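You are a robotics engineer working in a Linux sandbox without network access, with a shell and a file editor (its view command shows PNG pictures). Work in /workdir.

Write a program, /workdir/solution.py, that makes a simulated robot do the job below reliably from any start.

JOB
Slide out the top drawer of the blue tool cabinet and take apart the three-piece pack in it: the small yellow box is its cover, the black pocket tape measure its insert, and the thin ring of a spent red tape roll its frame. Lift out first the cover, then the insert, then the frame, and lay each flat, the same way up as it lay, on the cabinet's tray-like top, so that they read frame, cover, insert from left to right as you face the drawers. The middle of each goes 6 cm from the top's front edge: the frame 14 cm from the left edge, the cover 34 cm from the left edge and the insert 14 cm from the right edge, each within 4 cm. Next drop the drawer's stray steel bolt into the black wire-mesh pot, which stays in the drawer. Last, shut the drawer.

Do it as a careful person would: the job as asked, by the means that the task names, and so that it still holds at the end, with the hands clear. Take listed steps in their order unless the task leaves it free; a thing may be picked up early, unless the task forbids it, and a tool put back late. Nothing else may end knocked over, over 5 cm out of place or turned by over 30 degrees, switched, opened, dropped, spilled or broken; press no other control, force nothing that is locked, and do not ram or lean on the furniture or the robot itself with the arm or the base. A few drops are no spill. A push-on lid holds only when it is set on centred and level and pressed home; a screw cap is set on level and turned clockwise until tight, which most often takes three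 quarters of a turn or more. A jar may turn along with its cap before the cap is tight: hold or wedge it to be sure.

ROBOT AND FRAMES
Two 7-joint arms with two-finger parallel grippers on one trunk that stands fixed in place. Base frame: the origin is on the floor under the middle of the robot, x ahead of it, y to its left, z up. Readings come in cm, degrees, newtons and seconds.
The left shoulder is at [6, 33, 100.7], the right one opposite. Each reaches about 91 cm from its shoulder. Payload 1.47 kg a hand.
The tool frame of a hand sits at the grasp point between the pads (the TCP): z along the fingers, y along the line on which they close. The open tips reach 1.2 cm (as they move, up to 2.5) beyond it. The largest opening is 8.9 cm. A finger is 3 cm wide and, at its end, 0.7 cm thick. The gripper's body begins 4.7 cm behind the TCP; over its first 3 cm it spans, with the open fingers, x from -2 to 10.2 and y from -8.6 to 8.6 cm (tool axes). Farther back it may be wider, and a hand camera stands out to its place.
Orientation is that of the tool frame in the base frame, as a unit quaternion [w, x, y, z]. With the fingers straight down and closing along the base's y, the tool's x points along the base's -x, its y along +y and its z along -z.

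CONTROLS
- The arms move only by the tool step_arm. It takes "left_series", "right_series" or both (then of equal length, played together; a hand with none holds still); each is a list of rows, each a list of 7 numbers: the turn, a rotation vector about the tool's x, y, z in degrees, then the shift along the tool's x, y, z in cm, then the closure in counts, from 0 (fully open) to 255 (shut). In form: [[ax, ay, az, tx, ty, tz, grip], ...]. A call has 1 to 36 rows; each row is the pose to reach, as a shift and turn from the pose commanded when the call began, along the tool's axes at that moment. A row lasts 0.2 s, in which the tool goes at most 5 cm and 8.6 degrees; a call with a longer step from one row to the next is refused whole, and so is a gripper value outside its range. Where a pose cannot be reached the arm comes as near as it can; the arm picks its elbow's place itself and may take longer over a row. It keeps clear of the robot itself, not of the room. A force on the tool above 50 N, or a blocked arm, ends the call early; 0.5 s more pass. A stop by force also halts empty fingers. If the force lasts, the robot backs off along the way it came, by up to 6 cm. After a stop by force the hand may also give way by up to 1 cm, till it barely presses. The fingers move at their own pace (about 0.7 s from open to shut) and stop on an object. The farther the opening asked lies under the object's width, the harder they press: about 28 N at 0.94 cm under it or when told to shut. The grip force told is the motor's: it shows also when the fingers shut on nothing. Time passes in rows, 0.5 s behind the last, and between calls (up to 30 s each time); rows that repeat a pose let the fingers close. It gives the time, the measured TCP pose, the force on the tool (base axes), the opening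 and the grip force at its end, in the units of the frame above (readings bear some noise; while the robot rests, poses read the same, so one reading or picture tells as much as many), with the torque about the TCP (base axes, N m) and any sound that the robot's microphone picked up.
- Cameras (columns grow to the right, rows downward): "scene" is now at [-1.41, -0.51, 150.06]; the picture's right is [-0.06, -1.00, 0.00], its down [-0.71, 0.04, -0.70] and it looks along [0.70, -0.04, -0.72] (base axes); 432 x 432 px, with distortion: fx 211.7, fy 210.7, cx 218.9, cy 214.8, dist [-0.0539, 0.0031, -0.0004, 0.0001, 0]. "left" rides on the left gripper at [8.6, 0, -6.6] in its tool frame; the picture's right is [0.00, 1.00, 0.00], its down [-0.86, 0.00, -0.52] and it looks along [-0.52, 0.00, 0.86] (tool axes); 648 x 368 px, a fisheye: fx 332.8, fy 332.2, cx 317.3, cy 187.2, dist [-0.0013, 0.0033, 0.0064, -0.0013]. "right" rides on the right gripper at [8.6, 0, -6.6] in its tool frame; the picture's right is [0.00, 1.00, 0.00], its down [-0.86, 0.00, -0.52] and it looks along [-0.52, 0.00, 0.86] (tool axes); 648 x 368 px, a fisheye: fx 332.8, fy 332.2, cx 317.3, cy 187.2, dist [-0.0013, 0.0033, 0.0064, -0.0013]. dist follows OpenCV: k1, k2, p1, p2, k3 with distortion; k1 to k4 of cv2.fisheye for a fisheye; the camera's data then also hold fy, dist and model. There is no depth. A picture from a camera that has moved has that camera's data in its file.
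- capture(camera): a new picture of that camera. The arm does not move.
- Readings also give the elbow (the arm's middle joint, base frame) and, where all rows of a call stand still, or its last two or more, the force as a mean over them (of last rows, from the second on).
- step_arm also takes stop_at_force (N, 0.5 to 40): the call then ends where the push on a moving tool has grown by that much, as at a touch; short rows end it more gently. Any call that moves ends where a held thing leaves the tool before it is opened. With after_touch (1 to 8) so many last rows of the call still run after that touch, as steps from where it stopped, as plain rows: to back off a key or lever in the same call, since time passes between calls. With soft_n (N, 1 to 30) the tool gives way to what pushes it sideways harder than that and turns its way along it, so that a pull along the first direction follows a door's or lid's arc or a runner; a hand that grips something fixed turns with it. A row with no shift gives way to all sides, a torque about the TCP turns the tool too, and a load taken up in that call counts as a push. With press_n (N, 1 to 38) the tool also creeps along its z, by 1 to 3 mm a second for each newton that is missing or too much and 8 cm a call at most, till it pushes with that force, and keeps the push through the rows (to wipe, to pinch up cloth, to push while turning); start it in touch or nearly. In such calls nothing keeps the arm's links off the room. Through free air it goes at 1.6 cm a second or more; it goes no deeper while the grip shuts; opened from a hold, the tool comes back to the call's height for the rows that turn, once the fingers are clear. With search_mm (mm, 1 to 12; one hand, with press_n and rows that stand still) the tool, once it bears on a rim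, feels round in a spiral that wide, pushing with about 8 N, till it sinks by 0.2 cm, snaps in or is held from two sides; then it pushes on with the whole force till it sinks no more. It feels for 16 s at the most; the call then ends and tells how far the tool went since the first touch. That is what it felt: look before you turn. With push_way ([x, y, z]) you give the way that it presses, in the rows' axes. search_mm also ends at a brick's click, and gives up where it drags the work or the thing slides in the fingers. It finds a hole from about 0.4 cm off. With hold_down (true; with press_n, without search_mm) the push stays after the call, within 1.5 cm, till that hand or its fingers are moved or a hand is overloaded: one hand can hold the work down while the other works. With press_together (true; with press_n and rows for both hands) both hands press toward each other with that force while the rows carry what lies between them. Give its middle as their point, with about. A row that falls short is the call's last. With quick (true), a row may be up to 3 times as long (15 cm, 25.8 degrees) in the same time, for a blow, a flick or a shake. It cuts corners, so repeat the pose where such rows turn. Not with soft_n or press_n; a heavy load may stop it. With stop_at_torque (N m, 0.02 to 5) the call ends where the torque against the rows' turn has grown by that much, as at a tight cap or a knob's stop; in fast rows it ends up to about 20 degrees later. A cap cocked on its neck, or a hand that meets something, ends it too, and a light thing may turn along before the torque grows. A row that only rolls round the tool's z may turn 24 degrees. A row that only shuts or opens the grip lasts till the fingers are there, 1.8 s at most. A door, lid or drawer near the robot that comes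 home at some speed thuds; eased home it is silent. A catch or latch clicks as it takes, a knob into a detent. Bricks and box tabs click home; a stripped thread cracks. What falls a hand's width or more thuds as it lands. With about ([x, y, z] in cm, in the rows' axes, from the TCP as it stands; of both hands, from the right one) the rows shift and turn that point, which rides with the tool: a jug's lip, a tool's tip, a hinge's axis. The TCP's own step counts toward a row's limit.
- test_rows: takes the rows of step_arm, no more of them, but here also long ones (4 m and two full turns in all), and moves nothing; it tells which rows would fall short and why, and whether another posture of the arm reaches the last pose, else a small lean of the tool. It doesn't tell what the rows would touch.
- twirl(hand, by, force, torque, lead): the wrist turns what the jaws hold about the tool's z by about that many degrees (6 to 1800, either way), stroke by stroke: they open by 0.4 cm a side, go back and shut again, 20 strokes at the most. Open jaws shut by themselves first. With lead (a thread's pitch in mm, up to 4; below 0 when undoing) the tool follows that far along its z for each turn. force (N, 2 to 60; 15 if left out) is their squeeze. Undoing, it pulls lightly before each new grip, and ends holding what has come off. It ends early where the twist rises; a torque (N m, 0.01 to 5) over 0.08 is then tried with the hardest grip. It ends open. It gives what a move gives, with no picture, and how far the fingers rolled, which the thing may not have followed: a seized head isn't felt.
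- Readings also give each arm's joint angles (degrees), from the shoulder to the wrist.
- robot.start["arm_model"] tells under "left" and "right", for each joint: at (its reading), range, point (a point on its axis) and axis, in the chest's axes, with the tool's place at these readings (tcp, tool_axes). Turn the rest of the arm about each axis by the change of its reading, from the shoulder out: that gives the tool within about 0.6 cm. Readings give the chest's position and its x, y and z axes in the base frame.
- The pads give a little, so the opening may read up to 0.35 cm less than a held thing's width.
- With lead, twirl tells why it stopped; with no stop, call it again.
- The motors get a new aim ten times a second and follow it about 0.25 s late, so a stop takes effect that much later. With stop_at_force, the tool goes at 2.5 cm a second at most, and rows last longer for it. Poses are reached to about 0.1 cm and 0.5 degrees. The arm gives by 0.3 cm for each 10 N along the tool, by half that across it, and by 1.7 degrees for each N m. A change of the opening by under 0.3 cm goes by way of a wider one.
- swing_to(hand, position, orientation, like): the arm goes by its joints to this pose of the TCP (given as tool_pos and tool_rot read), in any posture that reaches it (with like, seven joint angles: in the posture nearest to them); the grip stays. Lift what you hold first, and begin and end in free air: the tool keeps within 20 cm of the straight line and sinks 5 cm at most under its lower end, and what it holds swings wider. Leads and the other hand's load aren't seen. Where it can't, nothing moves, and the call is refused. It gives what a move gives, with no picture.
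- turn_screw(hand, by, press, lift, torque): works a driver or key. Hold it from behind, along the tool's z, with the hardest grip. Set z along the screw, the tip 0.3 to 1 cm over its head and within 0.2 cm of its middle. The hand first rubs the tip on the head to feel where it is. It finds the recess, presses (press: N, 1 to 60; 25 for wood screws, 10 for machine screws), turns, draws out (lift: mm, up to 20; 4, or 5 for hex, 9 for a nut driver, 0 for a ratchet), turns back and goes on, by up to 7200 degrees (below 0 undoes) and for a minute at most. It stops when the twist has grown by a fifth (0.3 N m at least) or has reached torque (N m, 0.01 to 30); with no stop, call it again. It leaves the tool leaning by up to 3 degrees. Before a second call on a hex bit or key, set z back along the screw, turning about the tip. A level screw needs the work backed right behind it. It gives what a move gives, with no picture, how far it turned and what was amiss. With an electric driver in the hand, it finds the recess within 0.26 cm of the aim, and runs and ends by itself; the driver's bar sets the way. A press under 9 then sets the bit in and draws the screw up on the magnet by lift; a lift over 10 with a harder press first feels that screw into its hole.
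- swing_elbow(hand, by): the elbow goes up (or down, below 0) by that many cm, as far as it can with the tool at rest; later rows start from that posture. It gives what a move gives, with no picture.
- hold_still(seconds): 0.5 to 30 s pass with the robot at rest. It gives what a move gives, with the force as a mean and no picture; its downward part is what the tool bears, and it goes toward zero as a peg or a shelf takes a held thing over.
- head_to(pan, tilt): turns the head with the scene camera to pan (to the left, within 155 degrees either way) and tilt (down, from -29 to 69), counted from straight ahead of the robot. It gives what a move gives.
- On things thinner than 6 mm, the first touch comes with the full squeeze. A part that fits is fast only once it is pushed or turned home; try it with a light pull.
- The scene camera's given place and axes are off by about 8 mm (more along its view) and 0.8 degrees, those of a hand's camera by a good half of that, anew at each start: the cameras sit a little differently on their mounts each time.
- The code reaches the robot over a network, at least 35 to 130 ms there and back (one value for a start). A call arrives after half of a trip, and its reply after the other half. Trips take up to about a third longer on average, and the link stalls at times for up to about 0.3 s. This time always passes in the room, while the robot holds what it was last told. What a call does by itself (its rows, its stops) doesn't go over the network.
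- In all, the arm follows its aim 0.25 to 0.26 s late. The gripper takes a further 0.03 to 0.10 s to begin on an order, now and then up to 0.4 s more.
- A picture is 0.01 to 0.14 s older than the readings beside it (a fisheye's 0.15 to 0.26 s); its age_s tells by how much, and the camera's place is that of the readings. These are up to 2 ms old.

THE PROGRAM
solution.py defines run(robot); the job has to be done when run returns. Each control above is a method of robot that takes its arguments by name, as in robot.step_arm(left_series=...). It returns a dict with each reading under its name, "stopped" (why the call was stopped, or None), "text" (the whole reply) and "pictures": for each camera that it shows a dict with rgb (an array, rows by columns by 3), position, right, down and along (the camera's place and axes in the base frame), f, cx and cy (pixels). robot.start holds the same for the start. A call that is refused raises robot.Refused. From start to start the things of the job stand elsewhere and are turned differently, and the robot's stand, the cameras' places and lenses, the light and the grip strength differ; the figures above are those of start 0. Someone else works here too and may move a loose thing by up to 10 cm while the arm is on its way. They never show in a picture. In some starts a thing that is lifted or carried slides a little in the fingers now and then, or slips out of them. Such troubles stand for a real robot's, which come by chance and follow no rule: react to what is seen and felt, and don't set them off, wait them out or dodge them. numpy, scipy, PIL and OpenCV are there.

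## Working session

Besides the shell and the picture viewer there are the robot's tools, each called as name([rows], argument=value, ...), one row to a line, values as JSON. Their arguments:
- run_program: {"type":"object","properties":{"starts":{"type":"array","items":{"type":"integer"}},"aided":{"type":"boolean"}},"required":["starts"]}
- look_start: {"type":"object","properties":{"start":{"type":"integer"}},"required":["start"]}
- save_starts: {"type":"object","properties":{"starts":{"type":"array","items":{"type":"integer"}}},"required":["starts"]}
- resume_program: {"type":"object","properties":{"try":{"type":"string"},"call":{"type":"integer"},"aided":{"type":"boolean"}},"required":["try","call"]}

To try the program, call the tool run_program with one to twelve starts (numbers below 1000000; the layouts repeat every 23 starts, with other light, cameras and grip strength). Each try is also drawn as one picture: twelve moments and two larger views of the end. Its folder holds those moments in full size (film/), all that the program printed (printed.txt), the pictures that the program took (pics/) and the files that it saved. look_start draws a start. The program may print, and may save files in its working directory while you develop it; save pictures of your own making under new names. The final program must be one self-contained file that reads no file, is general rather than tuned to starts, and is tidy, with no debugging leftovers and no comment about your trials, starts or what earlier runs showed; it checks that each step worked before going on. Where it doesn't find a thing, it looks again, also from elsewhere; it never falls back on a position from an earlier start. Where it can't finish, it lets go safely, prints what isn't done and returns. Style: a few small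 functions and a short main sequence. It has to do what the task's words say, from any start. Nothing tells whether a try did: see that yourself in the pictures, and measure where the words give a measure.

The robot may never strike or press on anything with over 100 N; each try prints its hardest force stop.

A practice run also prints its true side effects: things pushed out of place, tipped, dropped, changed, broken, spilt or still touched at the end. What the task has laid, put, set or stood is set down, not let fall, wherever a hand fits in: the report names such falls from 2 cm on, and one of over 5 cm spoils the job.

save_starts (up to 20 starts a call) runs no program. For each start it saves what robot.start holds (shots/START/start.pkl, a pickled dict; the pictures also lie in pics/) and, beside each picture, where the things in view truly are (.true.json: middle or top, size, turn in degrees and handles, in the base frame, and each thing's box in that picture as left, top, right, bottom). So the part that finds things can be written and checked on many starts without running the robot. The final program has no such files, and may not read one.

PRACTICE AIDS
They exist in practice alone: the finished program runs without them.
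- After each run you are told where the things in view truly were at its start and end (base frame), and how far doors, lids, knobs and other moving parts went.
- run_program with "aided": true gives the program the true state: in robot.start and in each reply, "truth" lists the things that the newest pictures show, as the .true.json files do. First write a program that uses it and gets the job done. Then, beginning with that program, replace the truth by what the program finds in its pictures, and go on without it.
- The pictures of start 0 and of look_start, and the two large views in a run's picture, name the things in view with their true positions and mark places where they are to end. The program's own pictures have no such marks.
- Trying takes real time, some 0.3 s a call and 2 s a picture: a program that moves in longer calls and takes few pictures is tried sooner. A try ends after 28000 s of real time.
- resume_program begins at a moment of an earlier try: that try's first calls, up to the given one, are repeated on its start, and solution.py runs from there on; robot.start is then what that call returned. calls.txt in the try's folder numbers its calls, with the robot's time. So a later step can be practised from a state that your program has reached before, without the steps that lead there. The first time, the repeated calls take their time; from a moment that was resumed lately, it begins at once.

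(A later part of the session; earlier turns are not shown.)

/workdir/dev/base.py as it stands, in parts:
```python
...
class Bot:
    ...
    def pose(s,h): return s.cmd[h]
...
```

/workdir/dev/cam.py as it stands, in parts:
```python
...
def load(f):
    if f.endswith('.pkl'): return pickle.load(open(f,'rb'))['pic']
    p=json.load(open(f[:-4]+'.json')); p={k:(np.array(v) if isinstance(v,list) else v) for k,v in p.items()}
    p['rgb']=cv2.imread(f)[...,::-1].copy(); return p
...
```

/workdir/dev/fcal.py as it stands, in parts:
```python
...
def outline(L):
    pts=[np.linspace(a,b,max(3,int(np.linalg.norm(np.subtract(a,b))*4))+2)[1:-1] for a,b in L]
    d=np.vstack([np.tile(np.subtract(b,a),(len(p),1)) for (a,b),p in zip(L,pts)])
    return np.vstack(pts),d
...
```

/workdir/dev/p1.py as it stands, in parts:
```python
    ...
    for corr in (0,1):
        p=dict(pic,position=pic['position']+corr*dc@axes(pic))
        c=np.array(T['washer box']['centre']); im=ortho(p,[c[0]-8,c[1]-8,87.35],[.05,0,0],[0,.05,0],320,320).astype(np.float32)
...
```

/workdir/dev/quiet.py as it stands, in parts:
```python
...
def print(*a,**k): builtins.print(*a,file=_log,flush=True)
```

View /workdir/pics/t.png

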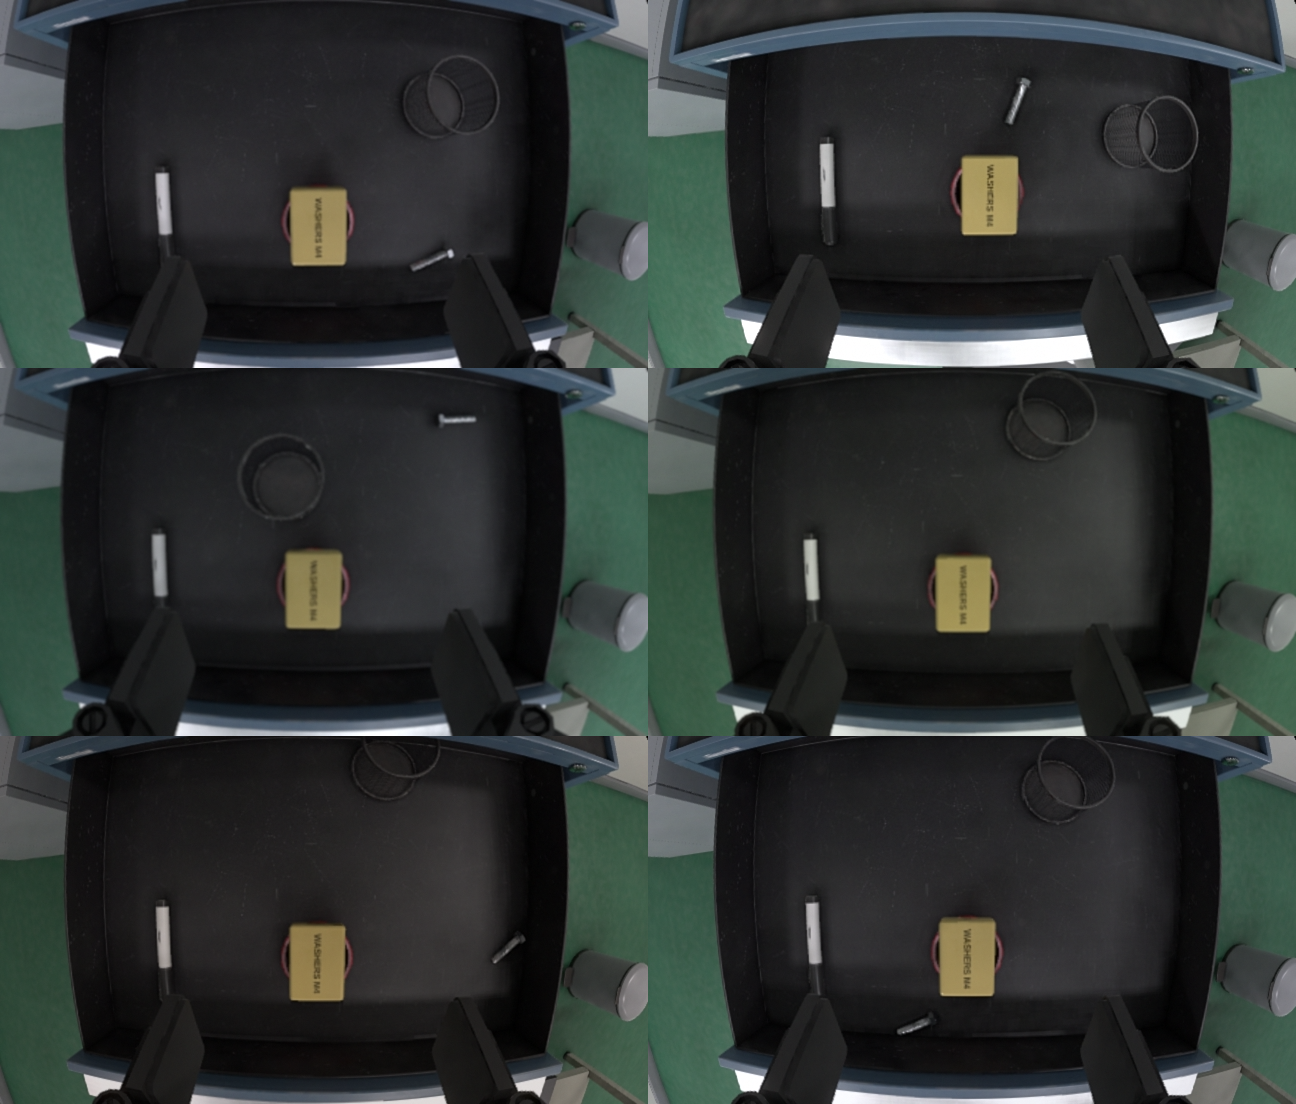

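View /workdir/pics/t2.png

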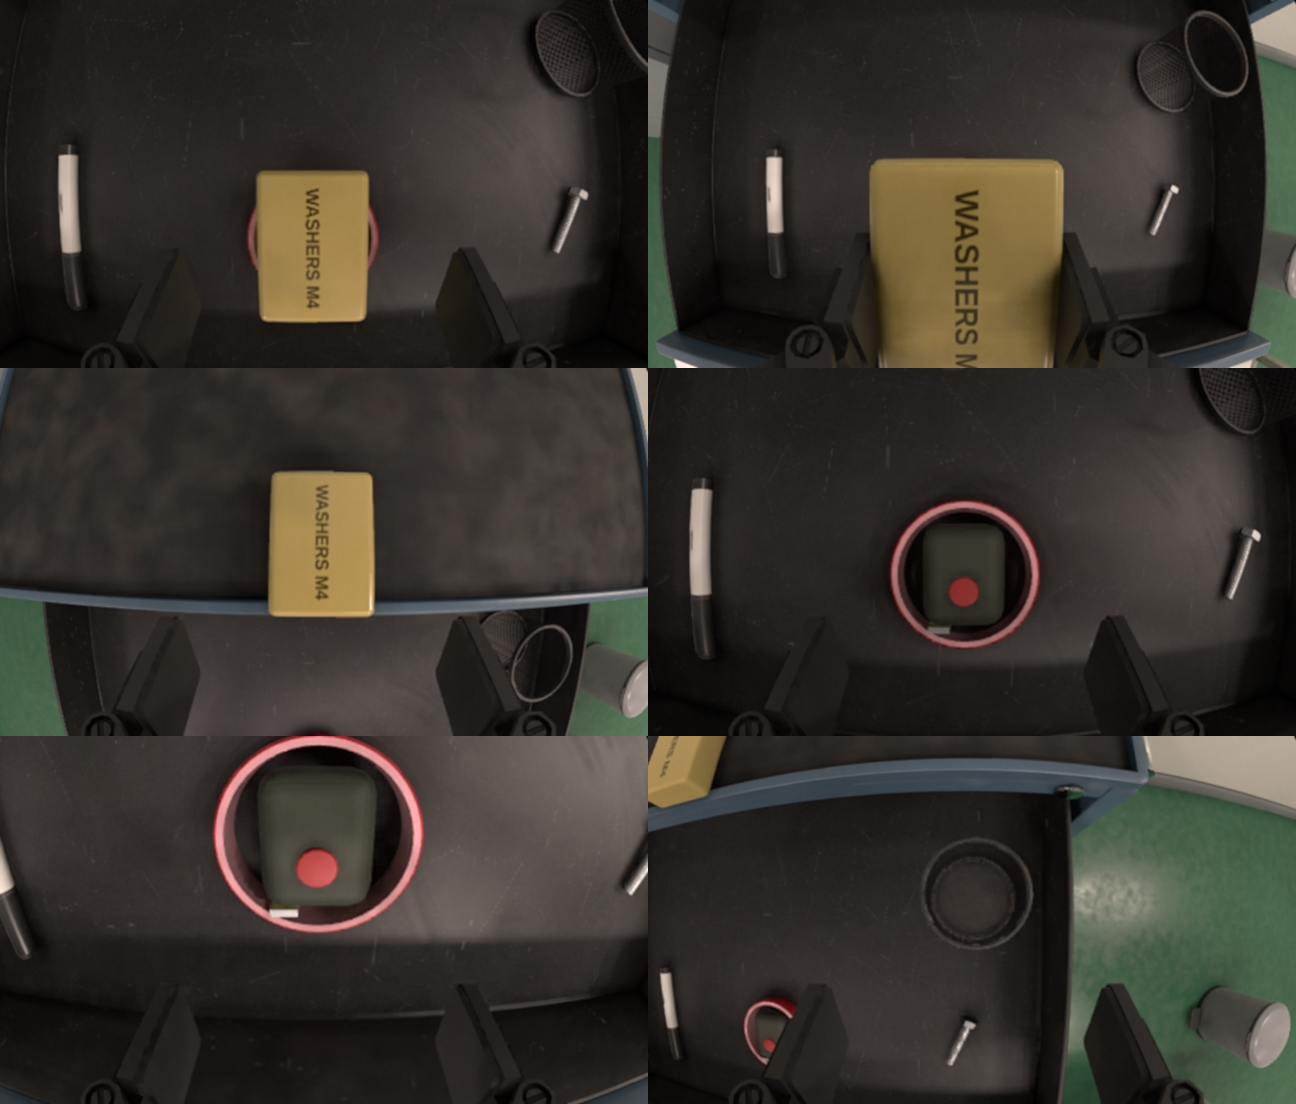

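```bash
mkdir -p /workdir/src && cd /workdir/src && cat > a_head.py <<'E'
"""Unpack the tool cabinet's top drawer: lay out the pack, drop the bolt in the pot, shut the drawer.

Lengths are in cm, angles in degrees. The work is done in the cabinet's frame: its origin is on the
floor under the middle of the top's front edge, x points into the cabinet, y to the left and z up.
A place is [x, y, z of the foot, yaw]. A hand pose is [x, y, z, yaw, pitch, roll]: at zero angles
the fingers point down and close along y, with the camera on the far side.
"""
from dataclasses import dataclass
from itertools import product

import cv2
import numpy as np
from scipy.ndimage import map_coordinates
from scipy.spatial.transform import Rotation

# The cabinet: its top with the raised rim, and the top drawer.
TOP_DEPTH, TOP_WIDTH, RIM_WIDTH = 46.0, 68.0, 1.2
TRAY_Z, RIM_Z, RAIL_Z = 96.0, 97.0, 93.1
FLOOR_Z, WALL_Z, PANEL_Z, HANDLE_Z = 81.9, 90.3, 93.0, 91.6
DRAWER_WIDTH, DRAWER_TRAVEL, PANEL_THICKNESS, HANDLE_DEPTH = 60.0, 37.5, 2.0, 3.3

# The middle of each piece goes this far from the front edge, and to this y.
FROM_FRONT = 6.0
GOAL_Y = {"cover": TOP_WIDTH / 2 - 34, "insert": 14 - TOP_WIDTH / 2, "frame": TOP_WIDTH / 2 - 14}

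# The robot.
WIDE_OPEN = 8.89
SAFE_Z = 103.5  # at this height a hand and its load clear the cabinet and all on it
WRIST_REACH = 62.5
LENS = np.array([8.66, 0, -6.68])
LENS_AXES = np.array([[0, 1, 0], [-0.8557, 0, -0.5175], [-0.5175, 0, 0.8557]])
FINGER_EDGES = [  # the outline of an open finger as its hand's camera sees it, in tool axes
    ((-1.5, 4.47, -1.2), (-1.5, 4.47, 0.9)), ((-1.3, 4.43, 1.1), (1.2, 4.43, 1.1)),
    ((1.5, 4.64, 1.09), (1.5, 5.09, 1.09)), ((1.5, 5.17, 1.1), (1.5, 5.17, -0.4)),
    ((1.5, 5.28, -0.7), (1.5, 5.28, -2.4))]


class Setback(Exception):
    """A step did not work."""


# ---------------------------------------------------------------- shapes

def spin(yaw):
    return Rotation.from_euler("z", yaw, degrees=True).as_matrix()


def attitude(pose):
    return Rotation.from_euler("ZYX", [pose[3], -pose[4], pose[5] + 180], degrees=True).as_matrix()


def wrap(angle, period=360):
    return (angle + period / 2) % period - period / 2


def outline_distance(x, y, yaw, length, width, corner, offset=0.0):
    """Signed distance from a turned rectangle with rounded corners, negative inside."""
    cos, sin = np.cos(np.radians(yaw)), np.sin(np.radians(yaw))
    a = np.abs(cos * x + sin * y - offset) - length / 2 + corner
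    b = np.abs(cos * y - sin * x) - width / 2 + corner
    return np.hypot(np.maximum(a, 0), np.maximum(b, 0)) + np.minimum(np.maximum(a, b), 0) - corner


@dataclass(frozen=True)
class Mark:
    """A level outline on a thing, within which a tint is stronger than around it."""
    tint: str
    height: float
    outline: tuple  # length, width, corner radius and, optionally, offset along the length
    weight: float = 1.0
    edge: float = 0.5  # the width of the strips compared on either side
    line: float = 0.0  # if set, the mark is only a line of this width along the outline


@dataclass
class Thing:
    """An upright prism, and how it is recognised."""
    size: tuple  # length, width, height
    corner: float = 0.0
    marks: tuple = ()
    least_score: float = 0.0
    yaws: range = range(1)
    perches: tuple = ()  # heights of other things that it may lie on
    place: np.ndarray = None

    def distance(self, points):
        x, y, z = (points - self.place[:3]).T
        aside = outline_distance(x, y, self.place[3], *self.size[:2], self.corner)
        above = np.maximum(z - self.size[2], -z)
        outside = np.hypot(np.maximum(aside, 0), np.maximum(above, 0))
        return outside + np.minimum(np.maximum(aside, above), 0)


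def block(xs, ys, zs):
    return Thing((np.ptp(xs), np.ptp(ys), np.ptp(zs)), place=np.array([np.mean(xs), np.mean(ys), min(zs), 0]))


def catalogue():
    """The loose things, in the order in which they are looked for."""
    box, ring, barrel = (8.5, 6, 0.4), (8.05, 8.05, 4.02), (7.5, 1.9, 0.2)
    return {
        "cover": Thing((8.5, 6, 3), 0.4, (Mark("yellow", 2.8, box), Mark("yellow", 0.2, box, 0.5)),
                       0.5, range(0, 180, 10), (FLOOR_Z + 2.6,)),
        "frame": Thing((8.5, 8.5, 2), 4.25, (Mark("red", 2, ring, line=0.5), Mark("red", 0.2, ring, 0.5, line=0.5)),
                       0.3),
        "insert": Thing((5.8, 4.6, 2.6), 1.0, (Mark("red", 2.6, (1.7, 1.7, 0.85, 1.05), 0.5),
                                               Mark("olive", 2.1, (5.8, 4.6, 1.0), 0.5)),
                        0.3, range(0, 360, 10)),
        "marker": Thing((17.5, 2, 1.9), 0.5, (Mark("white", 1, barrel),), 0.4, range(0, 180, 10)),
        "pot": Thing((8, 8, 9.8), 4.0, (Mark("wiry", 9.7, (7.7, 7.7, 3.85), line=0.4),
                                        Mark("wiry", 0.2, (6.8, 6.8, 3.4), line=0.4)), 0.2),
        "bolt": Thing((5.8, 2, 1.7), 0.3, (Mark("shiny", 0.7, (5.8, 1.1, 0.2), edge=0.6),), 0.3, range(0, 180, 10)),
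    }


def cabinet_top():
    mat = (TOP_DEPTH - 2 * RIM_WIDTH, TOP_WIDTH - 2 * RIM_WIDTH, 0)
    return Thing((TOP_DEPTH, TOP_WIDTH, 1), 0, (Mark("blue", 0.5, mat, -1, edge=1.5), Mark("dark", 0.5, mat, 0.5, edge=3)),
                 0.2, range(-72, 73, 3))


E
cat > b_see.py <<'E'
# ---------------------------------------------------------------- seeing

def project(lens, position, axes, points):
    """The pixels at which a camera sees the points."""
    x, y, z = np.moveaxis((points - position) @ axes.T, -1, 0)
    radius, k = np.hypot(x, y) + 1e-9, lens["dist"]
    if lens["model"] == "fisheye":
        angle = np.minimum(np.arctan2(radius, z), 1.5)
        bent = angle * np.polyval([k[3], k[2], k[1], k[0], 1], angle ** 2)
    else:
        slope = np.minimum(radius / np.maximum(z, 1e-3), 2.5)
        bent = slope * np.polyval([k[4], k[1], k[0], 1], slope ** 2)
    return np.stack([lens["f"] * x * bent / radius + lens["cx"], lens["fy"] * y * bent / radius + lens["cy"]], -1)


def lens_error(picture):
    """How far a hand camera is off its given place, in its own axes, judged by the open fingertips."""
    light = np.log(cv2.GaussianBlur(picture["rgb"].max(2).astype(np.float32), (0, 0), 0.8) + 10)
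    edges = [np.linspace(a, b, max(5, int(4 * np.linalg.norm(np.subtract(a, b))) + 2)) for a, b in FINGER_EDGES]
    points, onward = np.vstack([e[1:-1] for e in edges]), np.vstack([e[2:] for e in edges])

    def contrast(shifts, side):
        here, there = (project(picture, LENS, LENS_AXES, p * [1, side, 1]) for p in (points, onward))
        across = 1.5 * side * (there - here)[:, ::-1] * [1, -1] / np.linalg.norm(there - here, axis=1)[:, None]
        pixels = project(picture, LENS + shifts[:, None], LENS_AXES, points * [1, side, 1])
        outer, inner = (map_coordinates(light, (pixels + d).T[::-1], order=1, mode="nearest") for d in (across, -across))
        return np.tanh((outer - inner) / 0.4).mean(0)

    best = np.zeros(3)
    for span, count in ((1.3, 19), (0.2, 9), (0.05, 7)):
        shifts = best + np.array(list(product(np.linspace(-span, span, count), repeat=3)))
        best = shifts[np.argmax(contrast(shifts, 1) + contrast(shifts, -1))]
    return LENS_AXES @ best


def tints(rgb):
    """For each tint that marks something, how strongly every pixel shows it, from 0 to 1."""
    r, g, b = cv2.split(cv2.GaussianBlur(rgb.astype(np.float32), (0, 0), 0.6))
    light = np.log((r + g + b) / 3 + 8)
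    surround = np.log(cv2.medianBlur(rgb.mean(2).astype(np.uint8), 51).astype(np.float32) + 8)
    typical = np.median(light)
    strengths = {
        "yellow": ((np.minimum(r, g) - b) / (g + 20) - 0.12) / 0.2,
        "red": ((r - np.maximum(g, b)) / (r + 15) - 0.14) / 0.14,
        "olive": ((g - (r + b) / 2) / (g + 10) + 0.1) / 0.25,
        "blue": ((b - r) / (b + 10) - 0.05) / 0.25 - np.maximum(g - b, 0) / 5,
        "dark": (90 - np.max([r, g, b], 0)) / 40,
        "white": (np.log(np.min([r, g, b], 0) + 8) - typical - 0.4) / 0.4,
        "shiny": (light - surround - 0.05) / 0.4,
        "wiry": np.abs(light - cv2.GaussianBlur(light, (0, 0), 2.5)) / 0.12,
    }
    return {name: np.clip(strength, 0, 1) for name, strength in strengths.items()}


class View:
    """A picture, with its camera's place in the cabinet's frame."""

    def __init__(self, picture, origin, heading, error=(0, 0, 0)):
        axes = np.array([picture["right"], picture["down"], picture["along"]])
        self.lens, self.tints = picture, tints(picture["rgb"])
        self.position = (picture["position"] + np.dot(error, axes) - origin) @ spin(heading)
        self.axes = axes @ spin(heading)
        self.hidden = np.zeros(picture["rgb"].shape[:2], np.uint8)

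    def pixels(self, points):
        return project(self.lens, self.position, self.axes, points).astype(np.float32)

    def hide(self, points):
        """Disregard the part of the picture that these points span."""
        cv2.fillConvexPoly(self.hidden, cv2.convexHull(self.pixels(points).astype(np.int32)), 1)

    def from_above(self, tint, xs, ys, z):
        """A tint resampled on a level plane, with its usual value wherever it cannot be seen."""
        image = np.where(self.hidden, np.float32("nan"), self.tints[tint])
        pixels = self.pixels(np.stack(np.meshgrid(xs, ys, [z], indexing="ij"), -1)[:, :, 0])
        plan = cv2.remap(image, pixels, None, cv2.INTER_LINEAR, borderValue=np.nan)
        return np.nan_to_num(plan, nan=np.median(self.tints[tint]))


def stencil(mark, yaw, grid):
    """Weights that give the mean just inside a mark less the mean just outside it."""
    distance = outline_distance(grid[:, None], grid, yaw, *mark.outline)
    if mark.line:
        distance = np.abs(distance) - mark.line / 2
    inner, outer = (np.clip((mark.edge / 2 - np.abs(distance - middle)) / (grid[1] - grid[0]) + 0.5, 0, 1)
                    for middle in (-mark.edge / 2, mark.edge / 2))
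    return (mark.weight * (inner / inner.sum() - outer / outer.sum())).astype(np.float32)


def best_fit(view, thing, area, z, yaws, step):
    """The score and place of the best match for a thing whose middle lies within the area."""
    margin = int((np.hypot(*thing.marks[0].outline[:2]).clip(thing.size[1] + 3) / 2 + thing.marks[0].edge) / step)
    xs, ys = (low + step * np.arange(-margin, int((high - low) / step) + margin + 1) for low, high in area)
    plans = [view.from_above(mark.tint, xs, ys, z + mark.height) for mark in thing.marks]
    grid = step * np.arange(-margin, margin + 1)
    fits = []
    for yaw in yaws:
        scores = sum(cv2.matchTemplate(plan, stencil(mark, yaw, grid), cv2.TM_CCORR)
                     for plan, mark in zip(plans, thing.marks))
        i, j = np.unravel_index(scores.argmax(), scores.shape)
        fits.append((scores[i, j], np.array([xs[i + margin], ys[j + margin], z, yaw])))
    return max(fits, key=lambda fit: fit[0])


def locate(view, thing, levels, step=0.15):
    """The thing's place on one of the levels, each an area and a height; None if it is not seen."""
    fits = []
    for area, z in levels:
        score, (x, y, _, yaw) = best_fit(view, thing, area, z, thing.yaws, step)
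        if score > 0.6 * thing.least_score:
            yaws = yaw + thing.yaws.step * np.linspace(-0.7, 0.7, 11) if len(thing.yaws) > 1 else [yaw]
            near = [(middle - 4 * step, middle + 4 * step) for middle in (x, y)]
            fits.append(best_fit(view, thing, near, z, yaws, step / 3))
    score, place = max(fits, key=lambda fit: fit[0], default=(0, None))
    view.score = score
    return place if score > thing.least_score else None


E
cat > /workdir/dev/t_top.py <<'E'
import pickle,json,time
exec(open('/workdir/src/a_head.py').read()+open('/workdir/src/b_see.py').read())
np.set_printoptions(precision=2,suppress=True,linewidth=200)
m,D=pickle.load(open('/workdir/dev/fcal.pkl','rb'))
for s in range(23):
    st=pickle.load(open(f'/workdir/shots/{s}/start.pkl','rb')); T=[t for t in json.load(open(f'/workdir/shots/{s}/pics/000_scene.true.json'))['things'] if t['name'].endswith('top')][0]
    t=time.time(); v=View(st['pictures']['scene'],np.zeros(3),0); th=cabinet_top(); th.least_score=.01
    p=locate(v,th,[(((30,130),(-100,100)),TRAY_Z)],.75)
    print(s,p-[*T['top'],T['yaw']+90],round(float(v.score),2),round(time.time()-t,1),lens_error(st['pictures']['right'])-LENS_AXES@D[2*s+1])
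E
python /workdir/dev/t_top.py
```

```text
0 [ 2.7   8.25  0.   -0.84] 0.38 0.4 [ 0.    0.01 -0.01]
1 [-1.05 -1.25  0.   -0.84] 0.44 0.4 [ 0.    0.01 -0.01]
2 [ 1.2  -0.75  0.    0.  ] 0.45 0.3 [ 0.    0.01 -0.01]
3 [0.2  0.   0.   0.42] 0.29 0.4 [ 0.   -0.01 -0.02]
4 [-1.8  1.   0.   0. ] 0.34 0.4 [ 0.    0.   -0.04]
5 [-3.4   1.15  0.    0.  ] 0.37 0.4 [ 0.    0.01 -0.01]
6 [-1.05 -1.    0.   -0.84] 0.24 0.4 [-0.02  0.01 -0.01]
7 [-1.3  -3.    0.   -0.42] 0.39 0.3 [0. 0. 0.]
8 [0.2  0.75 0.   1.32] 0.44 0.3 [ 0.    0.   -0.04]
9 [-0.8  -0.25  0.   -0.42] 0.45 0.3 [-0.02  0.   -0.04]
10 [3.7 8.  0.  0. ] 0.33 0.3 [ 0.    0.01 -0.01]
11 [-1.05 15.5   0.   -3.  ] 0.29 0.3 [ 0.    0.01 -0.01]
12 [-0.8  -4.75  0.    0.  ] 0.23 0.3 [ 0.    0.01 -0.01]
13 [-12.05   6.25   0.    -0.42] 0.21 0.3 [ 0.    0.01 -0.01]
14 [-2.3  16.25  0.   -0.84] 0.24 0.4 [ 0.   -0.01 -0.02]
15 [-1.05 -8.25  0.   -1.26] 0.2 0.4 [ 0.    0.01 -0.01]
16 [1.2  9.25 0.   0.  ] 0.41 0.4 [ 0.   -0.01 -0.02]
17 [ -2.55 -17.75   0.    -1.26] 0.2 0.4 [ 0.    0.01 -0.01]
18 [-0.25 -0.1   0.    0.  ] 0.43 0.3 [0. 0. 0.]
19 [ 2.1  -0.85  0.    0.42] 0.55 0.3 [ 0.01  0.   -0.02]
20 [ 0.2  -0.75  0.   -0.84] 0.49 0.3 [ 0.    0.01 -0.01]
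21 [ 4.45 15.25  0.   -0.84] 0.36 0.4 [ 0.   -0.01 -0.02]
22 [-2.55 -1.25  0.    0.42] 0.22 0.4 [-0.01 -0.   -0.02]
```

```bash
cd /workdir/src && cat > c_arm.py <<'E'
# ---------------------------------------------------------------- moving

def tip_length(gap):
    """How far beyond the TCP the fingertips reach at this opening."""
    return np.sqrt(5.5 ** 2 - (gap / 2 - 0.9) ** 2) - 3


def hand_parts(gap):
    """The hand as boxes in tool axes, each a list of its x, y and z ranges."""
    pad, tip = gap / 2, tip_length(gap)
    finger = [[(-1.5, 1.5), (pad, pad + 0.7), (tip - 1.1, tip)], [(-1.5, 1.5), (pad, pad + 1.2), (tip - 4.5, tip - 1.1)],
              [(-1.2, 1.2), (pad, pad + 2.4), (tip - 5.6, tip - 4)], [(-1, 1), (2, 5.3 + 0.4 * gap), (-9, -3.7 - 0.3 * gap)]]
    return finger + [[x, (-y[1], -y[0]), z] for x, y, z in finger] + [
        [(-2.8, 2.8), (-5.3, 5.3), (-10, -4.7)], [(-3.7, 3.7), (-5, 5), (-20, -10)], [(-6, -3.5), (-2.5, 2.5), (-12.4, -8.6)],
        [(7.2, 10.6), (-1.4, 1.4), (-10.3, -6.6)], [(3.7, 7.2), (-1, 1), (-13, -9.5)], [(-10, 10), (-10, 10), (-24, -24)]]


def fill(parts):
    """Points throughout the boxes."""
    return np.array([point for part in parts
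                     for point in product(*(np.linspace(a, b, min(7, 2 + int((b - a) / 1.2))) for a, b in part))])


def carried(points, pose):
    return pose[:3] + points @ attitude(pose).T


def raised(pose, by=None):
    """The pose lifted by so much, or else to the safe height."""
    return pose + np.array([0, 0, max(0, SAFE_Z - pose[2]) if by is None else by, 0, 0, 0])


class Arm:
    """One arm and its hand, driven in the cabinet's frame."""

    def __init__(self, site, side):
        self.site, self.robot, self.side = site, site.robot, side
        self.sign = 1 if side == "right" else -1
        self.readings, self.opening, self.parked = site.robot.start, WIDE_OPEN, False
        self.lens_error = lens_error(site.robot.start["pictures"][side])

    @property
    def shoulder(self):
        return self.site.local([6, -33 * self.sign, 100.7])

    @property
    def gap(self):
        return self.readings[self.side + "_finger_gap"]

    @property
    def pose(self):
        position = self.site.local(self.readings[self.side + "_tool_pos"])
        turn = spin(-self.site.heading) @ Rotation.from_quat(np.roll(self.readings[self.side + "_tool_rot"], -1)).as_matrix()
        yaw, pitch, roll = Rotation.from_matrix(turn).as_euler("ZYX", degrees=True)
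        return self.unwound([*position, yaw, -pitch, wrap(roll - 180)])

    def bearing(self, point):
        return np.degrees(np.arctan2(point[1] - self.shoulder[1], point[0] - self.shoulder[0]))

    def unwound(self, pose):
        """The pose with its yaw within half a turn of the arm's own direction, as the wrist joint needs it."""
        return np.array([*pose[:3], self.bearing(pose) + wrap(pose[3] - self.bearing(pose)), *pose[4:]], float)

    def within_reach(self, pose):
        """A quick estimate, from the wrist's distance to the shoulder and the turn of the last joint."""
        along = attitude(pose)[:, 2]
        flange = pose[:3] - 24.7 * along - self.shoulder
        aside = np.linalg.norm(np.cross(flange, along))
        return np.hypot(aside - 7.6, flange @ along) < WRIST_REACH and abs(pose[3] - self.bearing(pose)) < 140

    def rows(self, poses):
        here = self.pose
        back, closure = attitude(here).T, round(255 * (1 - self.opening / WIDE_OPEN))
        rows = [[*Rotation.from_matrix(back @ attitude(p)).as_rotvec(degrees=True), *back @ (p[:3] - here[:3]), closure]
                for p in poses]
        return {self.side + "_series": np.array(rows).tolist()}

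    def can_follow(self, path):
        """Whether the arm's own controller expects to get through these poses."""
        stops = [self.pose, *path]
        poses = [p for a, b in zip(stops, stops[1:]) for p in np.linspace(a, b, 4)[1:]]
        return "fall short" not in self.robot.test_rows(**self.rows(poses))["text"]

    def move(self, goal, pace=3.0, **limits):
        """Ease straight to the pose. With limits on the force, tell whether a touch ended the move."""
        goal, start = np.array(goal, float), self.pose
        count = int(max(np.linalg.norm(goal[:3] - start[:3]) / pace, np.abs(goal[3:] - start[3:]).sum() / 5)) + 2
        if count > 32:
            return self.move((start + goal) / 2, pace, **limits) or self.move(goal, pace, **limits)
        shares = (1 - np.cos(np.pi * np.minimum(np.arange(1, count + 3) / count, 1))) / 2
        self.readings, self.parked = self.robot.step_arm(**self.rows(start + np.outer(shares, goal - start)), **limits), False
        stopped, miss = self.readings["stopped"], np.abs(self.pose - goal)
        if stopped and "stop_at_force" in limits and "force" in stopped:
            return True
        if stopped or miss[:3].max() > 1.2 or miss[3:].max() > 5:
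            raise Setback(f"the {self.side} hand did not get through: {stopped or 'out of reach'}")
        return False

    def shift(self, x=0.0, y=0.0, z=0.0, **options):
        return self.move(self.pose + [x, y, z, 0, 0, 0], **options)

    def grip(self, opening):
        """Ask the fingers for this opening, and tell the one that they reach."""
        self.opening = min(opening, WIDE_OPEN)
        self.readings = self.robot.step_arm(**self.rows([self.pose] * 4))
        return self.gap

    def rise(self):
        if self.pose[2] < SAFE_Z - 0.5:
            self.move(raised(self.pose), pace=2)

    def travel(self, goal):
        """Go up, across at a safe height, and down to the pose."""
        self.rise()
        self.move(raised(goal))
        if goal[2] < SAFE_Z:
            self.move(goal, pace=1.5)

    def swing(self, pose, like=None):
        """Go by the joints to the pose, by default with the elbow up and the wrist unwound."""
        bearing = self.bearing(pose)
        like = like or [0, 0, 0, 100, 0, 70, self.sign * wrap(bearing - pose[3])]
        turn = spin(self.site.heading)
        self.readings = self.robot.swing_to(
            hand=self.side, position=(self.site.origin + turn @ pose[:3]).tolist(),
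            orientation=np.roll(Rotation.from_matrix(turn @ attitude(pose)).as_quat(), 1).tolist(),
            like=np.add(like, [self.sign * (bearing + self.site.heading), 0, 0, 0, 0, 0, 0]).tolist())
        self.parked = False
        if self.readings["stopped"]:
            raise Setback(f"the {self.side} arm was stopped: {self.readings['stopped']}")

    def park(self):
        """Go up and aside, out of the other arm's and the head camera's way."""
        if not self.parked:
            self.rise()
            self.swing(np.array([*self.site.local([28, -44 * self.sign, 128]), -self.site.heading, 20, 0]))
            self.parked = True

    def view(self):
        """A new picture from the hand's camera, without the fingers."""
        picture = self.robot.capture(camera=self.side)["pictures"][self.side]
        view = View(picture, self.site.origin, self.site.heading, self.lens_error)
        for part in hand_parts(self.gap)[:8]:
            view.hide(carried(np.array(list(product(*np.add(part, [-0.15, 0.15])))), self.pose))
        return view


class Site:
    """The robot, and what is known about the cabinet and the things."""

    def __init__(self, robot):
        self.robot, self.things = robot, catalogue()
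        self.origin, self.heading, self.pulled_out = np.zeros(3), 0.0, 0.0
        self.arms = [Arm(self, "right"), Arm(self, "left")]

    def local(self, point):
        return (point - self.origin) @ spin(self.heading)

    def centre_on(self, top):
        """Move the frame to the middle of the front edge of the top, found at this place."""
        self.origin = self.origin + spin(self.heading) @ (top[:3] * [1, 1, 0] - spin(top[3]) @ [TOP_DEPTH / 2, 0, 0])
        self.heading += top[3]

    def arm_for(self, x, y):
        """The arm nearer to this spot, once the other one is parked."""
        near, far = sorted(self.arms, key=lambda arm: np.hypot(*(arm.shoulder[:2] - [x, y])))
        far.park()
        return near

    @property
    def panel_x(self):
        """Where the inner face of the drawer's front is."""
        return PANEL_THICKNESS - self.pulled_out

    def obstacles(self, *ignored):
        half, front = DRAWER_WIDTH / 2, -self.pulled_out - HANDLE_DEPTH
        fixed = [block((front, self.panel_x), (-35, 35), (0, PANEL_Z)), block((0, RIM_WIDTH), (-35, 35), (RAIL_Z, RIM_Z)),
                 block((0, TOP_DEPTH), (-35, 35), (RAIL_Z, TRAY_Z - 1)),
                 *(block((front, TOP_DEPTH), (side * half, side * 35), (0, WALL_Z)) for side in (1, -1))]
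        return fixed + [thing for name, thing in self.things.items() if name not in ignored and thing.place is not None]


E
cat > /workdir/dev/g1.py <<'E'
import pickle
def run(robot):
    site=Site(robot)
    for a in site.arms: a.park(); print(a.readings[a.side+'_joint angles'],a.pose)
    T=[t for t in robot.start['truth'] if t['name'].endswith('top')][0]
    pic=robot.capture(camera='scene')['pictures']['scene']
    site.centre_on(np.array([*T['top'],T['yaw']+90]))
    a=site.arm_for(0,-12)
    a.travel(np.array([-22.,0,120,0,50,0])); print(a.side,a.readings[a.side+'_joint angles'],a.pose)
    pic2=robot.capture(camera=a.side)['pictures'][a.side]
    pickle.dump(dict(scene=pic,hand=pic2,T=T,err=a.lens_error,pose=a.pose,origin=site.origin,heading=site.heading),open('top.pkl','wb'))
E
cat a_head.py b_see.py c_arm.py ../dev/g1.py > ../solution.py
```

```text
(no output)
```

run_program(starts=[0,3,5,6,12,13,15,17,18,19,21,22], aided=true)

```text
start 0: the program ran to its end; ended at 11 s after 5 calls; force stops 0; side effects: none; picture: runs/015_start0/film.png
truly, at the start (base frame, cm): top tool cabinet drawer middle [81.2, 5.0, 85.2], slid to 0.0 (shut 0.0, open 37.5); tool cabinet top top [91.8, 5.0, 96.0], turned -90.0 degrees
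truly, at the end (base frame, cm): top tool cabinet drawer middle [81.2, 5.0, 85.2], slid to 0.0 (shut 0.0, open 37.5); tool cabinet top top [91.8, 5.0, 96.0], turned -90.0 degrees
truly, parts that move: top tool cabinet drawer slides from 0 (shut) to 375 (open) mm: 0 at the start, 0 to 0 on the way, 0 at the end
[-46.7, -42.8, 2.3, 103.6, 15.8, 104.2, -38.8] [ 2.80100000e+01 -4.39700000e+01  1.28010000e+02  2.09535055e-02
  1.98101378e+01 -1.19995451e-01]
[-46.6, -42.9, 2.2, 103.7, 16.0, 104.1, -38.9] [ 2.79700000e+01  4.39700000e+01  1.28030000e+02 -1.42108547e-14
  2.00358689e+01  0.00000000e+00]
right [-50.6, -62.5, 62.8, 103.8, 43.1, 57.7, 15.6] [-2.21600000e+01 -5.00000000e-02  1.20050000e+02 -3.13528605e-01
  5.01576574e+01  3.99687656e-01]

start 3: the program ran to its end; ended at 11 s after 5 calls; force stops 0; side effects: none; picture: runs/015_start3/film.png
truly, at the start (base frame, cm): top tool cabinet drawer middle [81.2, 5.0, 85.2], slid to 0.0 (shut 0.0, open 37.5); tool cabinet top top [91.8, 5.0, 96.0], turned -90.0 degrees
truly, at the end (base frame, cm): top tool cabinet drawer middle [81.2, 5.0, 85.2], slid to 0.0 (shut 0.0, open 37.5); tool cabinet top top [91.8, 5.0, 96.0], turned -90.0 degrees
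truly, parts that move: top tool cabinet drawer slides from 0 (shut) to 375 (open) mm: 0 at the start, 0 to 0 on the way, 0 at the end
[-46.9, -42.9, 2.3, 103.8, 16.1, 104.0, -39.0] [ 28.05       -44.02       127.98        -0.14129633  20.03570527
   0.14129633]
[-46.8, -42.8, 2.2, 103.7, 16.0, 104.2, -38.8] [ 2.80000000e+01  4.40100000e+01  1.28000000e+02  2.40078667e-01
  1.99229501e+01 -4.21659814e-02]
right [-48.0, -57.3, 65.2, 103.9, 36.0, 54.8, 19.7] [-2.20600000e+01  5.00000000e-02  1.19880000e+02  1.49495011e-01
  4.97981298e+01 -3.22072529e-01]

start 5: the program ran to its end; ended at 12 s after 5 calls; force stops 0; side effects: none; picture: runs/015_start5/film.png
truly, at the start (base frame, cm): top tool cabinet drawer middle [57.4, -57.4, 85.2], slid to 0.0 (shut 0.0, open 37.5); tool cabinet top top [64.9, -64.9, 96.0], turned -135.0 degrees
truly, at the end (base frame, cm): top tool cabinet drawer middle [57.4, -57.4, 85.2], slid to 0.0 (shut 0.0, open 37.5); tool cabinet top top [64.9, -64.9, 96.0], turned -135.0 degrees
truly, parts that move: top tool cabinet drawer slides from 0 (shut) to 375 (open) mm: 0 at the start, 0 to 0 on the way, 0 at the end
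[-46.7, -42.9, 2.2, 103.8, 15.9, 104.1, -39.1] [ 27.97       -44.01       128.01         0.26137948  20.03552071
  -0.16250845]
[-46.8, -42.9, 2.1, 103.7, 16.2, 104.2, -38.7] [ 27.94        43.98       128.06         0.40394147  20.28057728
  -0.30515566]
right [-61.7, -91.2, 28.9, 138.2, 31.5, 77.3, 5.8] [-2.19366359e+01  4.94974747e-02  1.20020000e+02 -7.20843294e-02
  4.98197480e+01 -6.81392014e-02]

start 6: the program ran to its end; ended at 11 s after 5 calls; force stops 0; side effects: none; picture: runs/015_start6/film.png
truly, at the start (base frame, cm): top tool cabinet drawer middle [86.2, 0.0, 85.2], slid to 0.0 (shut 0.0, open 37.5); tool cabinet top top [96.8, 0.0, 96.0], turned -90.0 degrees
truly, at the end (base frame, cm): top tool cabinet drawer middle [86.2, 0.0, 85.2], slid to 0.0 (shut 0.0, open 37.5); tool cabinet top top [96.8, 0.0, 96.0], turned -90.0 degrees
truly, parts that move: top tool cabinet drawer slides from 0 (shut) to 375 (open) mm: 0 at the start, 0 to 0 on the way, 0 at the end
[-46.8, -42.9, 2.4, 103.7, 16.0, 104.1, -38.8] [ 2.80300000e+01 -4.39500000e+01  1.28000000e+02 -1.20039477e-01
  1.99230124e+01  2.10830608e-02]
[-46.9, -42.9, 2.3, 103.8, 16.0, 104.0, -38.9] [ 2.80300000e+01  4.40300000e+01  1.27960000e+02  1.20039477e-01
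  1.99230124e+01 -2.10830608e-02]
right [-60.2, -65.7, 60.7, 104.9, 54.7, 59.1, 3.1] [-2.21100000e+01 -1.00000000e-02  1.20090000e+02 -7.50235201e-02
  4.99022353e+01  1.61247401e-01]

start 12: the program ran to its end; ended at 11 s after 5 calls; force stops 0; side effects: none; picture: runs/015_start12/film.png
truly, at the start (base frame, cm): top tool cabinet drawer middle [76.2, 5.0, 85.2], slid to 0.0 (shut 0.0, open 37.5); tool cabinet top top [86.8, 5.0, 96.0], turned -90.0 degrees
truly, at the end (base frame, cm): top tool cabinet drawer middle [76.2, 5.0, 85.2], slid to 0.0 (shut 0.0, open 37.5); tool cabinet top top [86.8, 5.0, 96.0], turned -90.0 degrees
truly, parts that move: top tool cabinet drawer slides from 0 (shut) to 375 (open) mm: 0 at the start, 0 to 0 on the way, 0 at the end
[-47.1, -43.1, 2.3, 104.0, 16.1, 104.0, -39.0] [ 2.79300000e+01 -4.40000000e+01  1.27990000e+02 -2.18913904e-01
  2.01488044e+01 -7.74429154e-02]
[-46.7, -43.0, 2.1, 103.9, 15.9, 104.0, -38.8] [ 2.79800000e+01  4.40400000e+01  1.28000000e+02  2.40256502e-01
  2.01485814e+01 -4.26850442e-02]
right [-36.3, -56.3, 61.4, 109.2, 28.8, 54.9, 25.5] [-2.20900000e+01  7.00000000e-02  1.20060000e+02  2.58864712e-01
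  4.97987785e+01  2.58864712e-01]

start 13: the program ran to its end; ended at 11 s after 5 calls; force stops 0; side effects: none; picture: runs/015_start13/film.png
truly, at the start (base frame, cm): top tool cabinet drawer middle [81.2, 0.0, 85.2], slid to 0.0 (shut 0.0, open 37.5); tool cabinet top top [91.8, 0.0, 96.0], turned -90.0 degrees
truly, at the end (base frame, cm): top tool cabinet drawer middle [81.2, 0.0, 85.2], slid to 0.0 (shut 0.0, open 37.5); tool cabinet top top [91.8, 0.0, 96.0], turned -90.0 degrees
truly, parts that move: top tool cabinet drawer slides from 0 (shut) to 375 (open) mm: 0 at the start, 0 to 0 on the way, 0 at the end
[-46.7, -42.6, 2.2, 103.5, 16.0, 104.4, -39.0] [ 2.80100000e+01 -4.39900000e+01  1.27980000e+02  7.80881437e-02
  1.98102988e+01  2.19037100e-01]
[-46.7, -43.0, 2.1, 103.9, 16.1, 104.1, -39.1] [ 2.79500000e+01  4.39500000e+01  1.27960000e+02 -9.88709623e-02
  2.00359491e+01 -9.88709623e-02]
right [-55.1, -73.3, 54.9, 110.3, 57.1, 64.5, 2.5] [-2.18300000e+01 -7.00000000e-02  1.19880000e+02  2.27369750e-01
  5.01577404e+01 -4.85846512e-01]

start 15: the program ran to its end; ended at 12 s after 5 calls; force stops 0; side effects: none; picture: runs/015_start15/film.png
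truly, at the start (base frame, cm): top tool cabinet drawer middle [81.2, 5.0, 85.2], slid to 0.0 (shut 0.0, open 37.5); tool cabinet top top [91.8, 5.0, 96.0], turned -90.0 degrees
truly, at the end (base frame, cm): top tool cabinet drawer middle [81.2, 5.0, 85.2], slid to 0.0 (shut 0.0, open 37.5); tool cabinet top top [91.8, 5.0, 96.0], turned -90.0 degrees
truly, parts that move: top tool cabinet drawer slides from 0 (shut) to 375 (open) mm: 0 at the start, 0 to 0 on the way, 0 at the end
[-46.7, -42.9, 2.0, 103.8, 16.1, 104.0, -39.0] [ 2.79900000e+01 -4.40500000e+01  1.27990000e+02 -4.26850442e-02
  2.01485814e+01  2.40256502e-01]
[-46.8, -43.0, 2.1, 103.9, 16.2, 104.0, -39.2] [ 2.79700000e+01  4.40100000e+01  1.27970000e+02  4.26850442e-02
  2.01485814e+01 -2.40256502e-01]
right [-48.0, -57.3, 65.2, 104.3, 36.2, 54.4, 19.6] [-2.20100000e+01  0.00000000e+00  1.19760000e+02 -1.60827223e-01
  4.96943437e+01  7.44733891e-02]

start 17: the program ran to its end; ended at 11 s after 5 calls; force stops 0; side effects: none; picture: runs/015_start17/film.png
truly, at the start (base frame, cm): top tool cabinet drawer middle [81.2, 5.0, 85.2], slid to 0.0 (shut 0.0, open 37.5); tool cabinet top top [91.8, 5.0, 96.0], turned -90.0 degrees
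truly, at the end (base frame, cm): top tool cabinet drawer middle [81.2, 5.0, 85.2], slid to 0.0 (shut 0.0, open 37.5); tool cabinet top top [91.8, 5.0, 96.0], turned -90.0 degrees
truly, parts that move: top tool cabinet drawer slides from 0 (shut) to 375 (open) mm: 0 at the start, 0 to 0 on the way, 0 at the end
[-46.8, -42.8, 2.2, 103.6, 16.1, 104.3, -38.8] [ 27.98       -43.99       127.99        -0.14112232  19.9228698
   0.14112232]
[-46.8, -42.8, 2.1, 103.7, 16.1, 104.1, -38.8] [ 28.02        44.03       128.01         0.16281272  20.14831652
  -0.26159852]
right [-47.9, -57.3, 65.2, 104.2, 36.0, 54.3, 19.6] [-2.20400000e+01  5.00000000e-02  1.19890000e+02  3.12757890e-01
  5.00538584e+01 -3.98981771e-01]

start 18: the program ran to its end; ended at 11 s after 5 calls; force stops 0; side effects: none; picture: runs/015_start18/film.png
truly, at the start (base frame, cm): top tool cabinet drawer middle [64.5, -57.4, 85.2], slid to 0.0 (shut 0.0, open 37.5); tool cabinet top top [72.0, -64.9, 96.0], turned -135.0 degrees
truly, at the end (base frame, cm): top tool cabinet drawer middle [64.5, -57.4, 85.2], slid to 0.0 (shut 0.0, open 37.5); tool cabinet top top [72.0, -64.9, 96.0], turned -135.0 degrees
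truly, parts that move: top tool cabinet drawer slides from 0 (shut) to 375 (open) mm: 0 at the start, 0 to 0 on the way, 0 at the end
[-46.9, -42.8, 2.4, 103.7, 15.9, 104.3, -39.0] [ 2.79500000e+01 -4.39500000e+01  1.27940000e+02 -1.06581410e-14
  1.96972448e+01  0.00000000e+00]
[-46.8, -43.3, 2.1, 104.1, 16.1, 103.9, -39.1] [ 2.79200000e+01  4.40000000e+01  1.27980000e+02 -2.15176809e-02
  2.02815651e+01  1.20303483e-01]
right [-64.5, -81.4, 37.7, 133.4, 34.5, 68.2, 10.3] [-2.18871385e+01  8.48528137e-02  1.20120000e+02 -4.52829301e-01
  5.02120695e+01  5.37889511e-01]

start 19: the program ran to its end; ended at 12 s after 5 calls; force stops 0; side effects: none; picture: runs/015_start19/film.png
truly, at the start (base frame, cm): top tool cabinet drawer middle [60.9, -60.9, 85.2], slid to 0.0 (shut 0.0, open 37.5); tool cabinet top top [68.4, -68.4, 96.0], turned -135.0 degrees
truly, at the end (base frame, cm): top tool cabinet drawer middle [60.9, -60.9, 85.2], slid to 0.0 (shut 0.0, open 37.5); tool cabinet top top [68.4, -68.4, 96.0], turned -135.0 degrees
truly, parts that move: top tool cabinet drawer slides from 0 (shut) to 375 (open) mm: 0 at the start, 0 to 0 on the way, 0 at the end
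[-46.6, -42.8, 2.2, 103.7, 15.9, 104.1, -38.9] [ 28.01      -44.02      128.02        0.         19.9230332   0.       ]
[-46.8, -42.8, 2.3, 103.7, 16.0, 104.1, -38.7] [ 2.80000000e+01  4.40500000e+01  1.28000000e+02  2.40078667e-01
  1.99229501e+01 -4.21659814e-02]
right [-63.9, -84.4, 31.7, 139.1, 33.1, 68.6, 4.1] [-2.20073466e+01 -3.53553391e-02  1.19940000e+02 -1.63043088e-01
  5.03113018e+01  1.68492236e-01]

start 21: the program ran to its end; ended at 10 s after 5 calls; force stops 0; side effects: none; picture: runs/015_start21/film.png
truly, at the start (base frame, cm): top tool cabinet drawer middle [86.2, 0.0, 85.2], slid to 0.0 (shut 0.0, open 37.5); tool cabinet top top [96.8, 0.0, 96.0], turned -90.0 degrees
truly, at the end (base frame, cm): top tool cabinet drawer middle [86.2, 0.0, 85.2], slid to 0.0 (shut 0.0, open 37.5); tool cabinet top top [96.8, 0.0, 96.0], turned -90.0 degrees
truly, parts that move: top tool cabinet drawer slides from 0 (shut) to 375 (open) mm: 0 at the start, 0 to 0 on the way, 0 at the end
[-46.8, -42.8, 2.1, 103.6, 16.0, 104.3, -38.8] [ 27.93       -44.01       127.99        -0.28224294  19.92237962
   0.28224294]
[-46.9, -42.9, 2.3, 103.7, 16.0, 104.2, -39.0] [ 2.79900000e+01  4.39900000e+01  1.27990000e+02 -2.10830608e-02
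  1.99230124e+01  1.20039477e-01]
right [-60.3, -66.2, 60.8, 105.2, 55.2, 59.1, 2.8] [-2.21200000e+01  1.00000000e-02  1.19810000e+02  2.36269916e-01
  4.99019895e+01 -2.36269916e-01]

start 22: the program ran to its end; ended at 11 s after 5 calls; force stops 0; side effects: none; picture: runs/015_start22/film.png
truly, at the start (base frame, cm): top tool cabinet drawer middle [81.2, 0.0, 85.2], slid to 0.0 (shut 0.0, open 37.5); tool cabinet top top [91.8, 0.0, 96.0], turned -90.0 degrees
truly, at the end (base frame, cm): top tool cabinet drawer middle [81.2, 0.0, 85.2], slid to 0.0 (shut 0.0, open 37.5); tool cabinet top top [91.8, 0.0, 96.0], turned -90.0 degrees
truly, parts that move: top tool cabinet drawer slides from 0 (shut) to 375 (open) mm: 0 at the start, 0 to 0 on the way, 0 at the end
[-46.9, -42.9, 2.1, 103.9, 16.2, 104.0, -39.0] [ 28.01       -44.07       127.93        -0.16281272  20.14831652
   0.26159852]
[-46.7, -43.0, 2.1, 103.9, 16.1, 104.1, -39.1] [ 2.79800000e+01  4.39900000e+01  1.27960000e+02 -7.76579851e-02
  2.00360084e+01 -2.18954534e-01]
right [-54.6, -72.9, 55.0, 110.1, 56.5, 64.7, 2.9] [-22.14         0.18       119.85         0.47155955  49.79714845
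  -0.47155955]
```

```bash
cat > /workdir/dev/t_top.py <<'E'
import pickle,json,time,glob
exec(open('/workdir/src/a_head.py').read()+open('/workdir/src/b_see.py').read()+open('/workdir/src/c_arm.py').read())
np.set_printoptions(precision=2,suppress=True,linewidth=200)
ims=[];hs=[]
for f in sorted(glob.glob('/workdir/runs/015*/top.pkl')):
    d=pickle.load(open(f,'rb')); T=d['T']
    v=View(d['scene'],np.zeros(3),0); th=cabinet_top(); th.least_score=.01
    p=locate(v,th,[(((30,130),(-100,100)),TRAY_Z)],.75); s1=v.score
    v=View(d['hand'],d['origin'],d['heading'],d['err']); th.yaws=range(-6,7,2)
    for part in hand_parts(8.89)[:8]: v.hide(carried(np.array(list(product(*np.add(part, [-0.15, 0.15])))), d['pose']))
    q=locate(v,th,[(((15,31),(-8,8)),TRAY_Z)],.3)
    print(f[14:26],p-[*T['top'],T['yaw']+90],round(float(s1),2),q-[23,0,96,0],round(float(v.score),2))
    ims.append(cv2.resize(d['scene']['rgb'],(324,324))); h=d['hand']['rgb'].copy(); h[v.hidden>0,0]+=50; hs.append(cv2.resize(h,(486,276)))
cv2.imwrite('/workdir/pics/t.png',np.vstack([np.hstack(ims[:6]),np.hstack(ims[6:])]+[np.hstack(hs[i*4:i*4+4]) for i in range(3)])[...,::-1])
E
python /workdir/dev/t_top.py
```

```text
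015_start0/t [ 2.45  0.25  0.   -0.42] 0.58 [ 0.    0.2   0.   -0.28] 0.4
015_start12/ [-0.8  -2.25  0.   -0.84] 0.42 [-0.1   0.1   0.    0.56] 0.55
015_start13/ [-0.05  0.    0.    0.  ] 0.28 [-0.2   0.1   0.   -0.28] 0.53
015_start15/ [-0.8  -3.    0.   -0.84] 0.39 [0.5 0.5 0.  0. ] 0.61
015_start17/ [-0.8  -2.75  0.    0.  ] 0.41 [-0.1   0.2   0.   -1.16] 0.45
015_start18/ [ 0.  -0.1  0.   0. ] 0.45 [-0.1  -0.    0.   -0.28] 0.49
015_start19/ [ 2.1  -0.85  0.    0.42] 0.78 [ 0.1  -0.    0.   -0.28] 0.51
015_start21/ [ 4.45 -1.25  0.   -0.42] 0.66 [ 0.2 -0.4  0.   0. ] 0.64
015_start22/ [-2.55 -0.75  0.    0.  ] 0.41 [ 0.   -0.5   0.   -0.84] 0.44
015_start3/t [0.45 0.25 0.   0.  ] 0.61 [ 0.4   0.6   0.   -0.28] 0.59
015_start5/t [-3.65  1.15  0.    0.  ] 0.43 [ 0.2   0.5   0.   -0.28] 0.59
015_start6/t [0.2  0.5  0.   0.42] 0.48 [-0.1   0.8   0.   -0.56] 0.51
```

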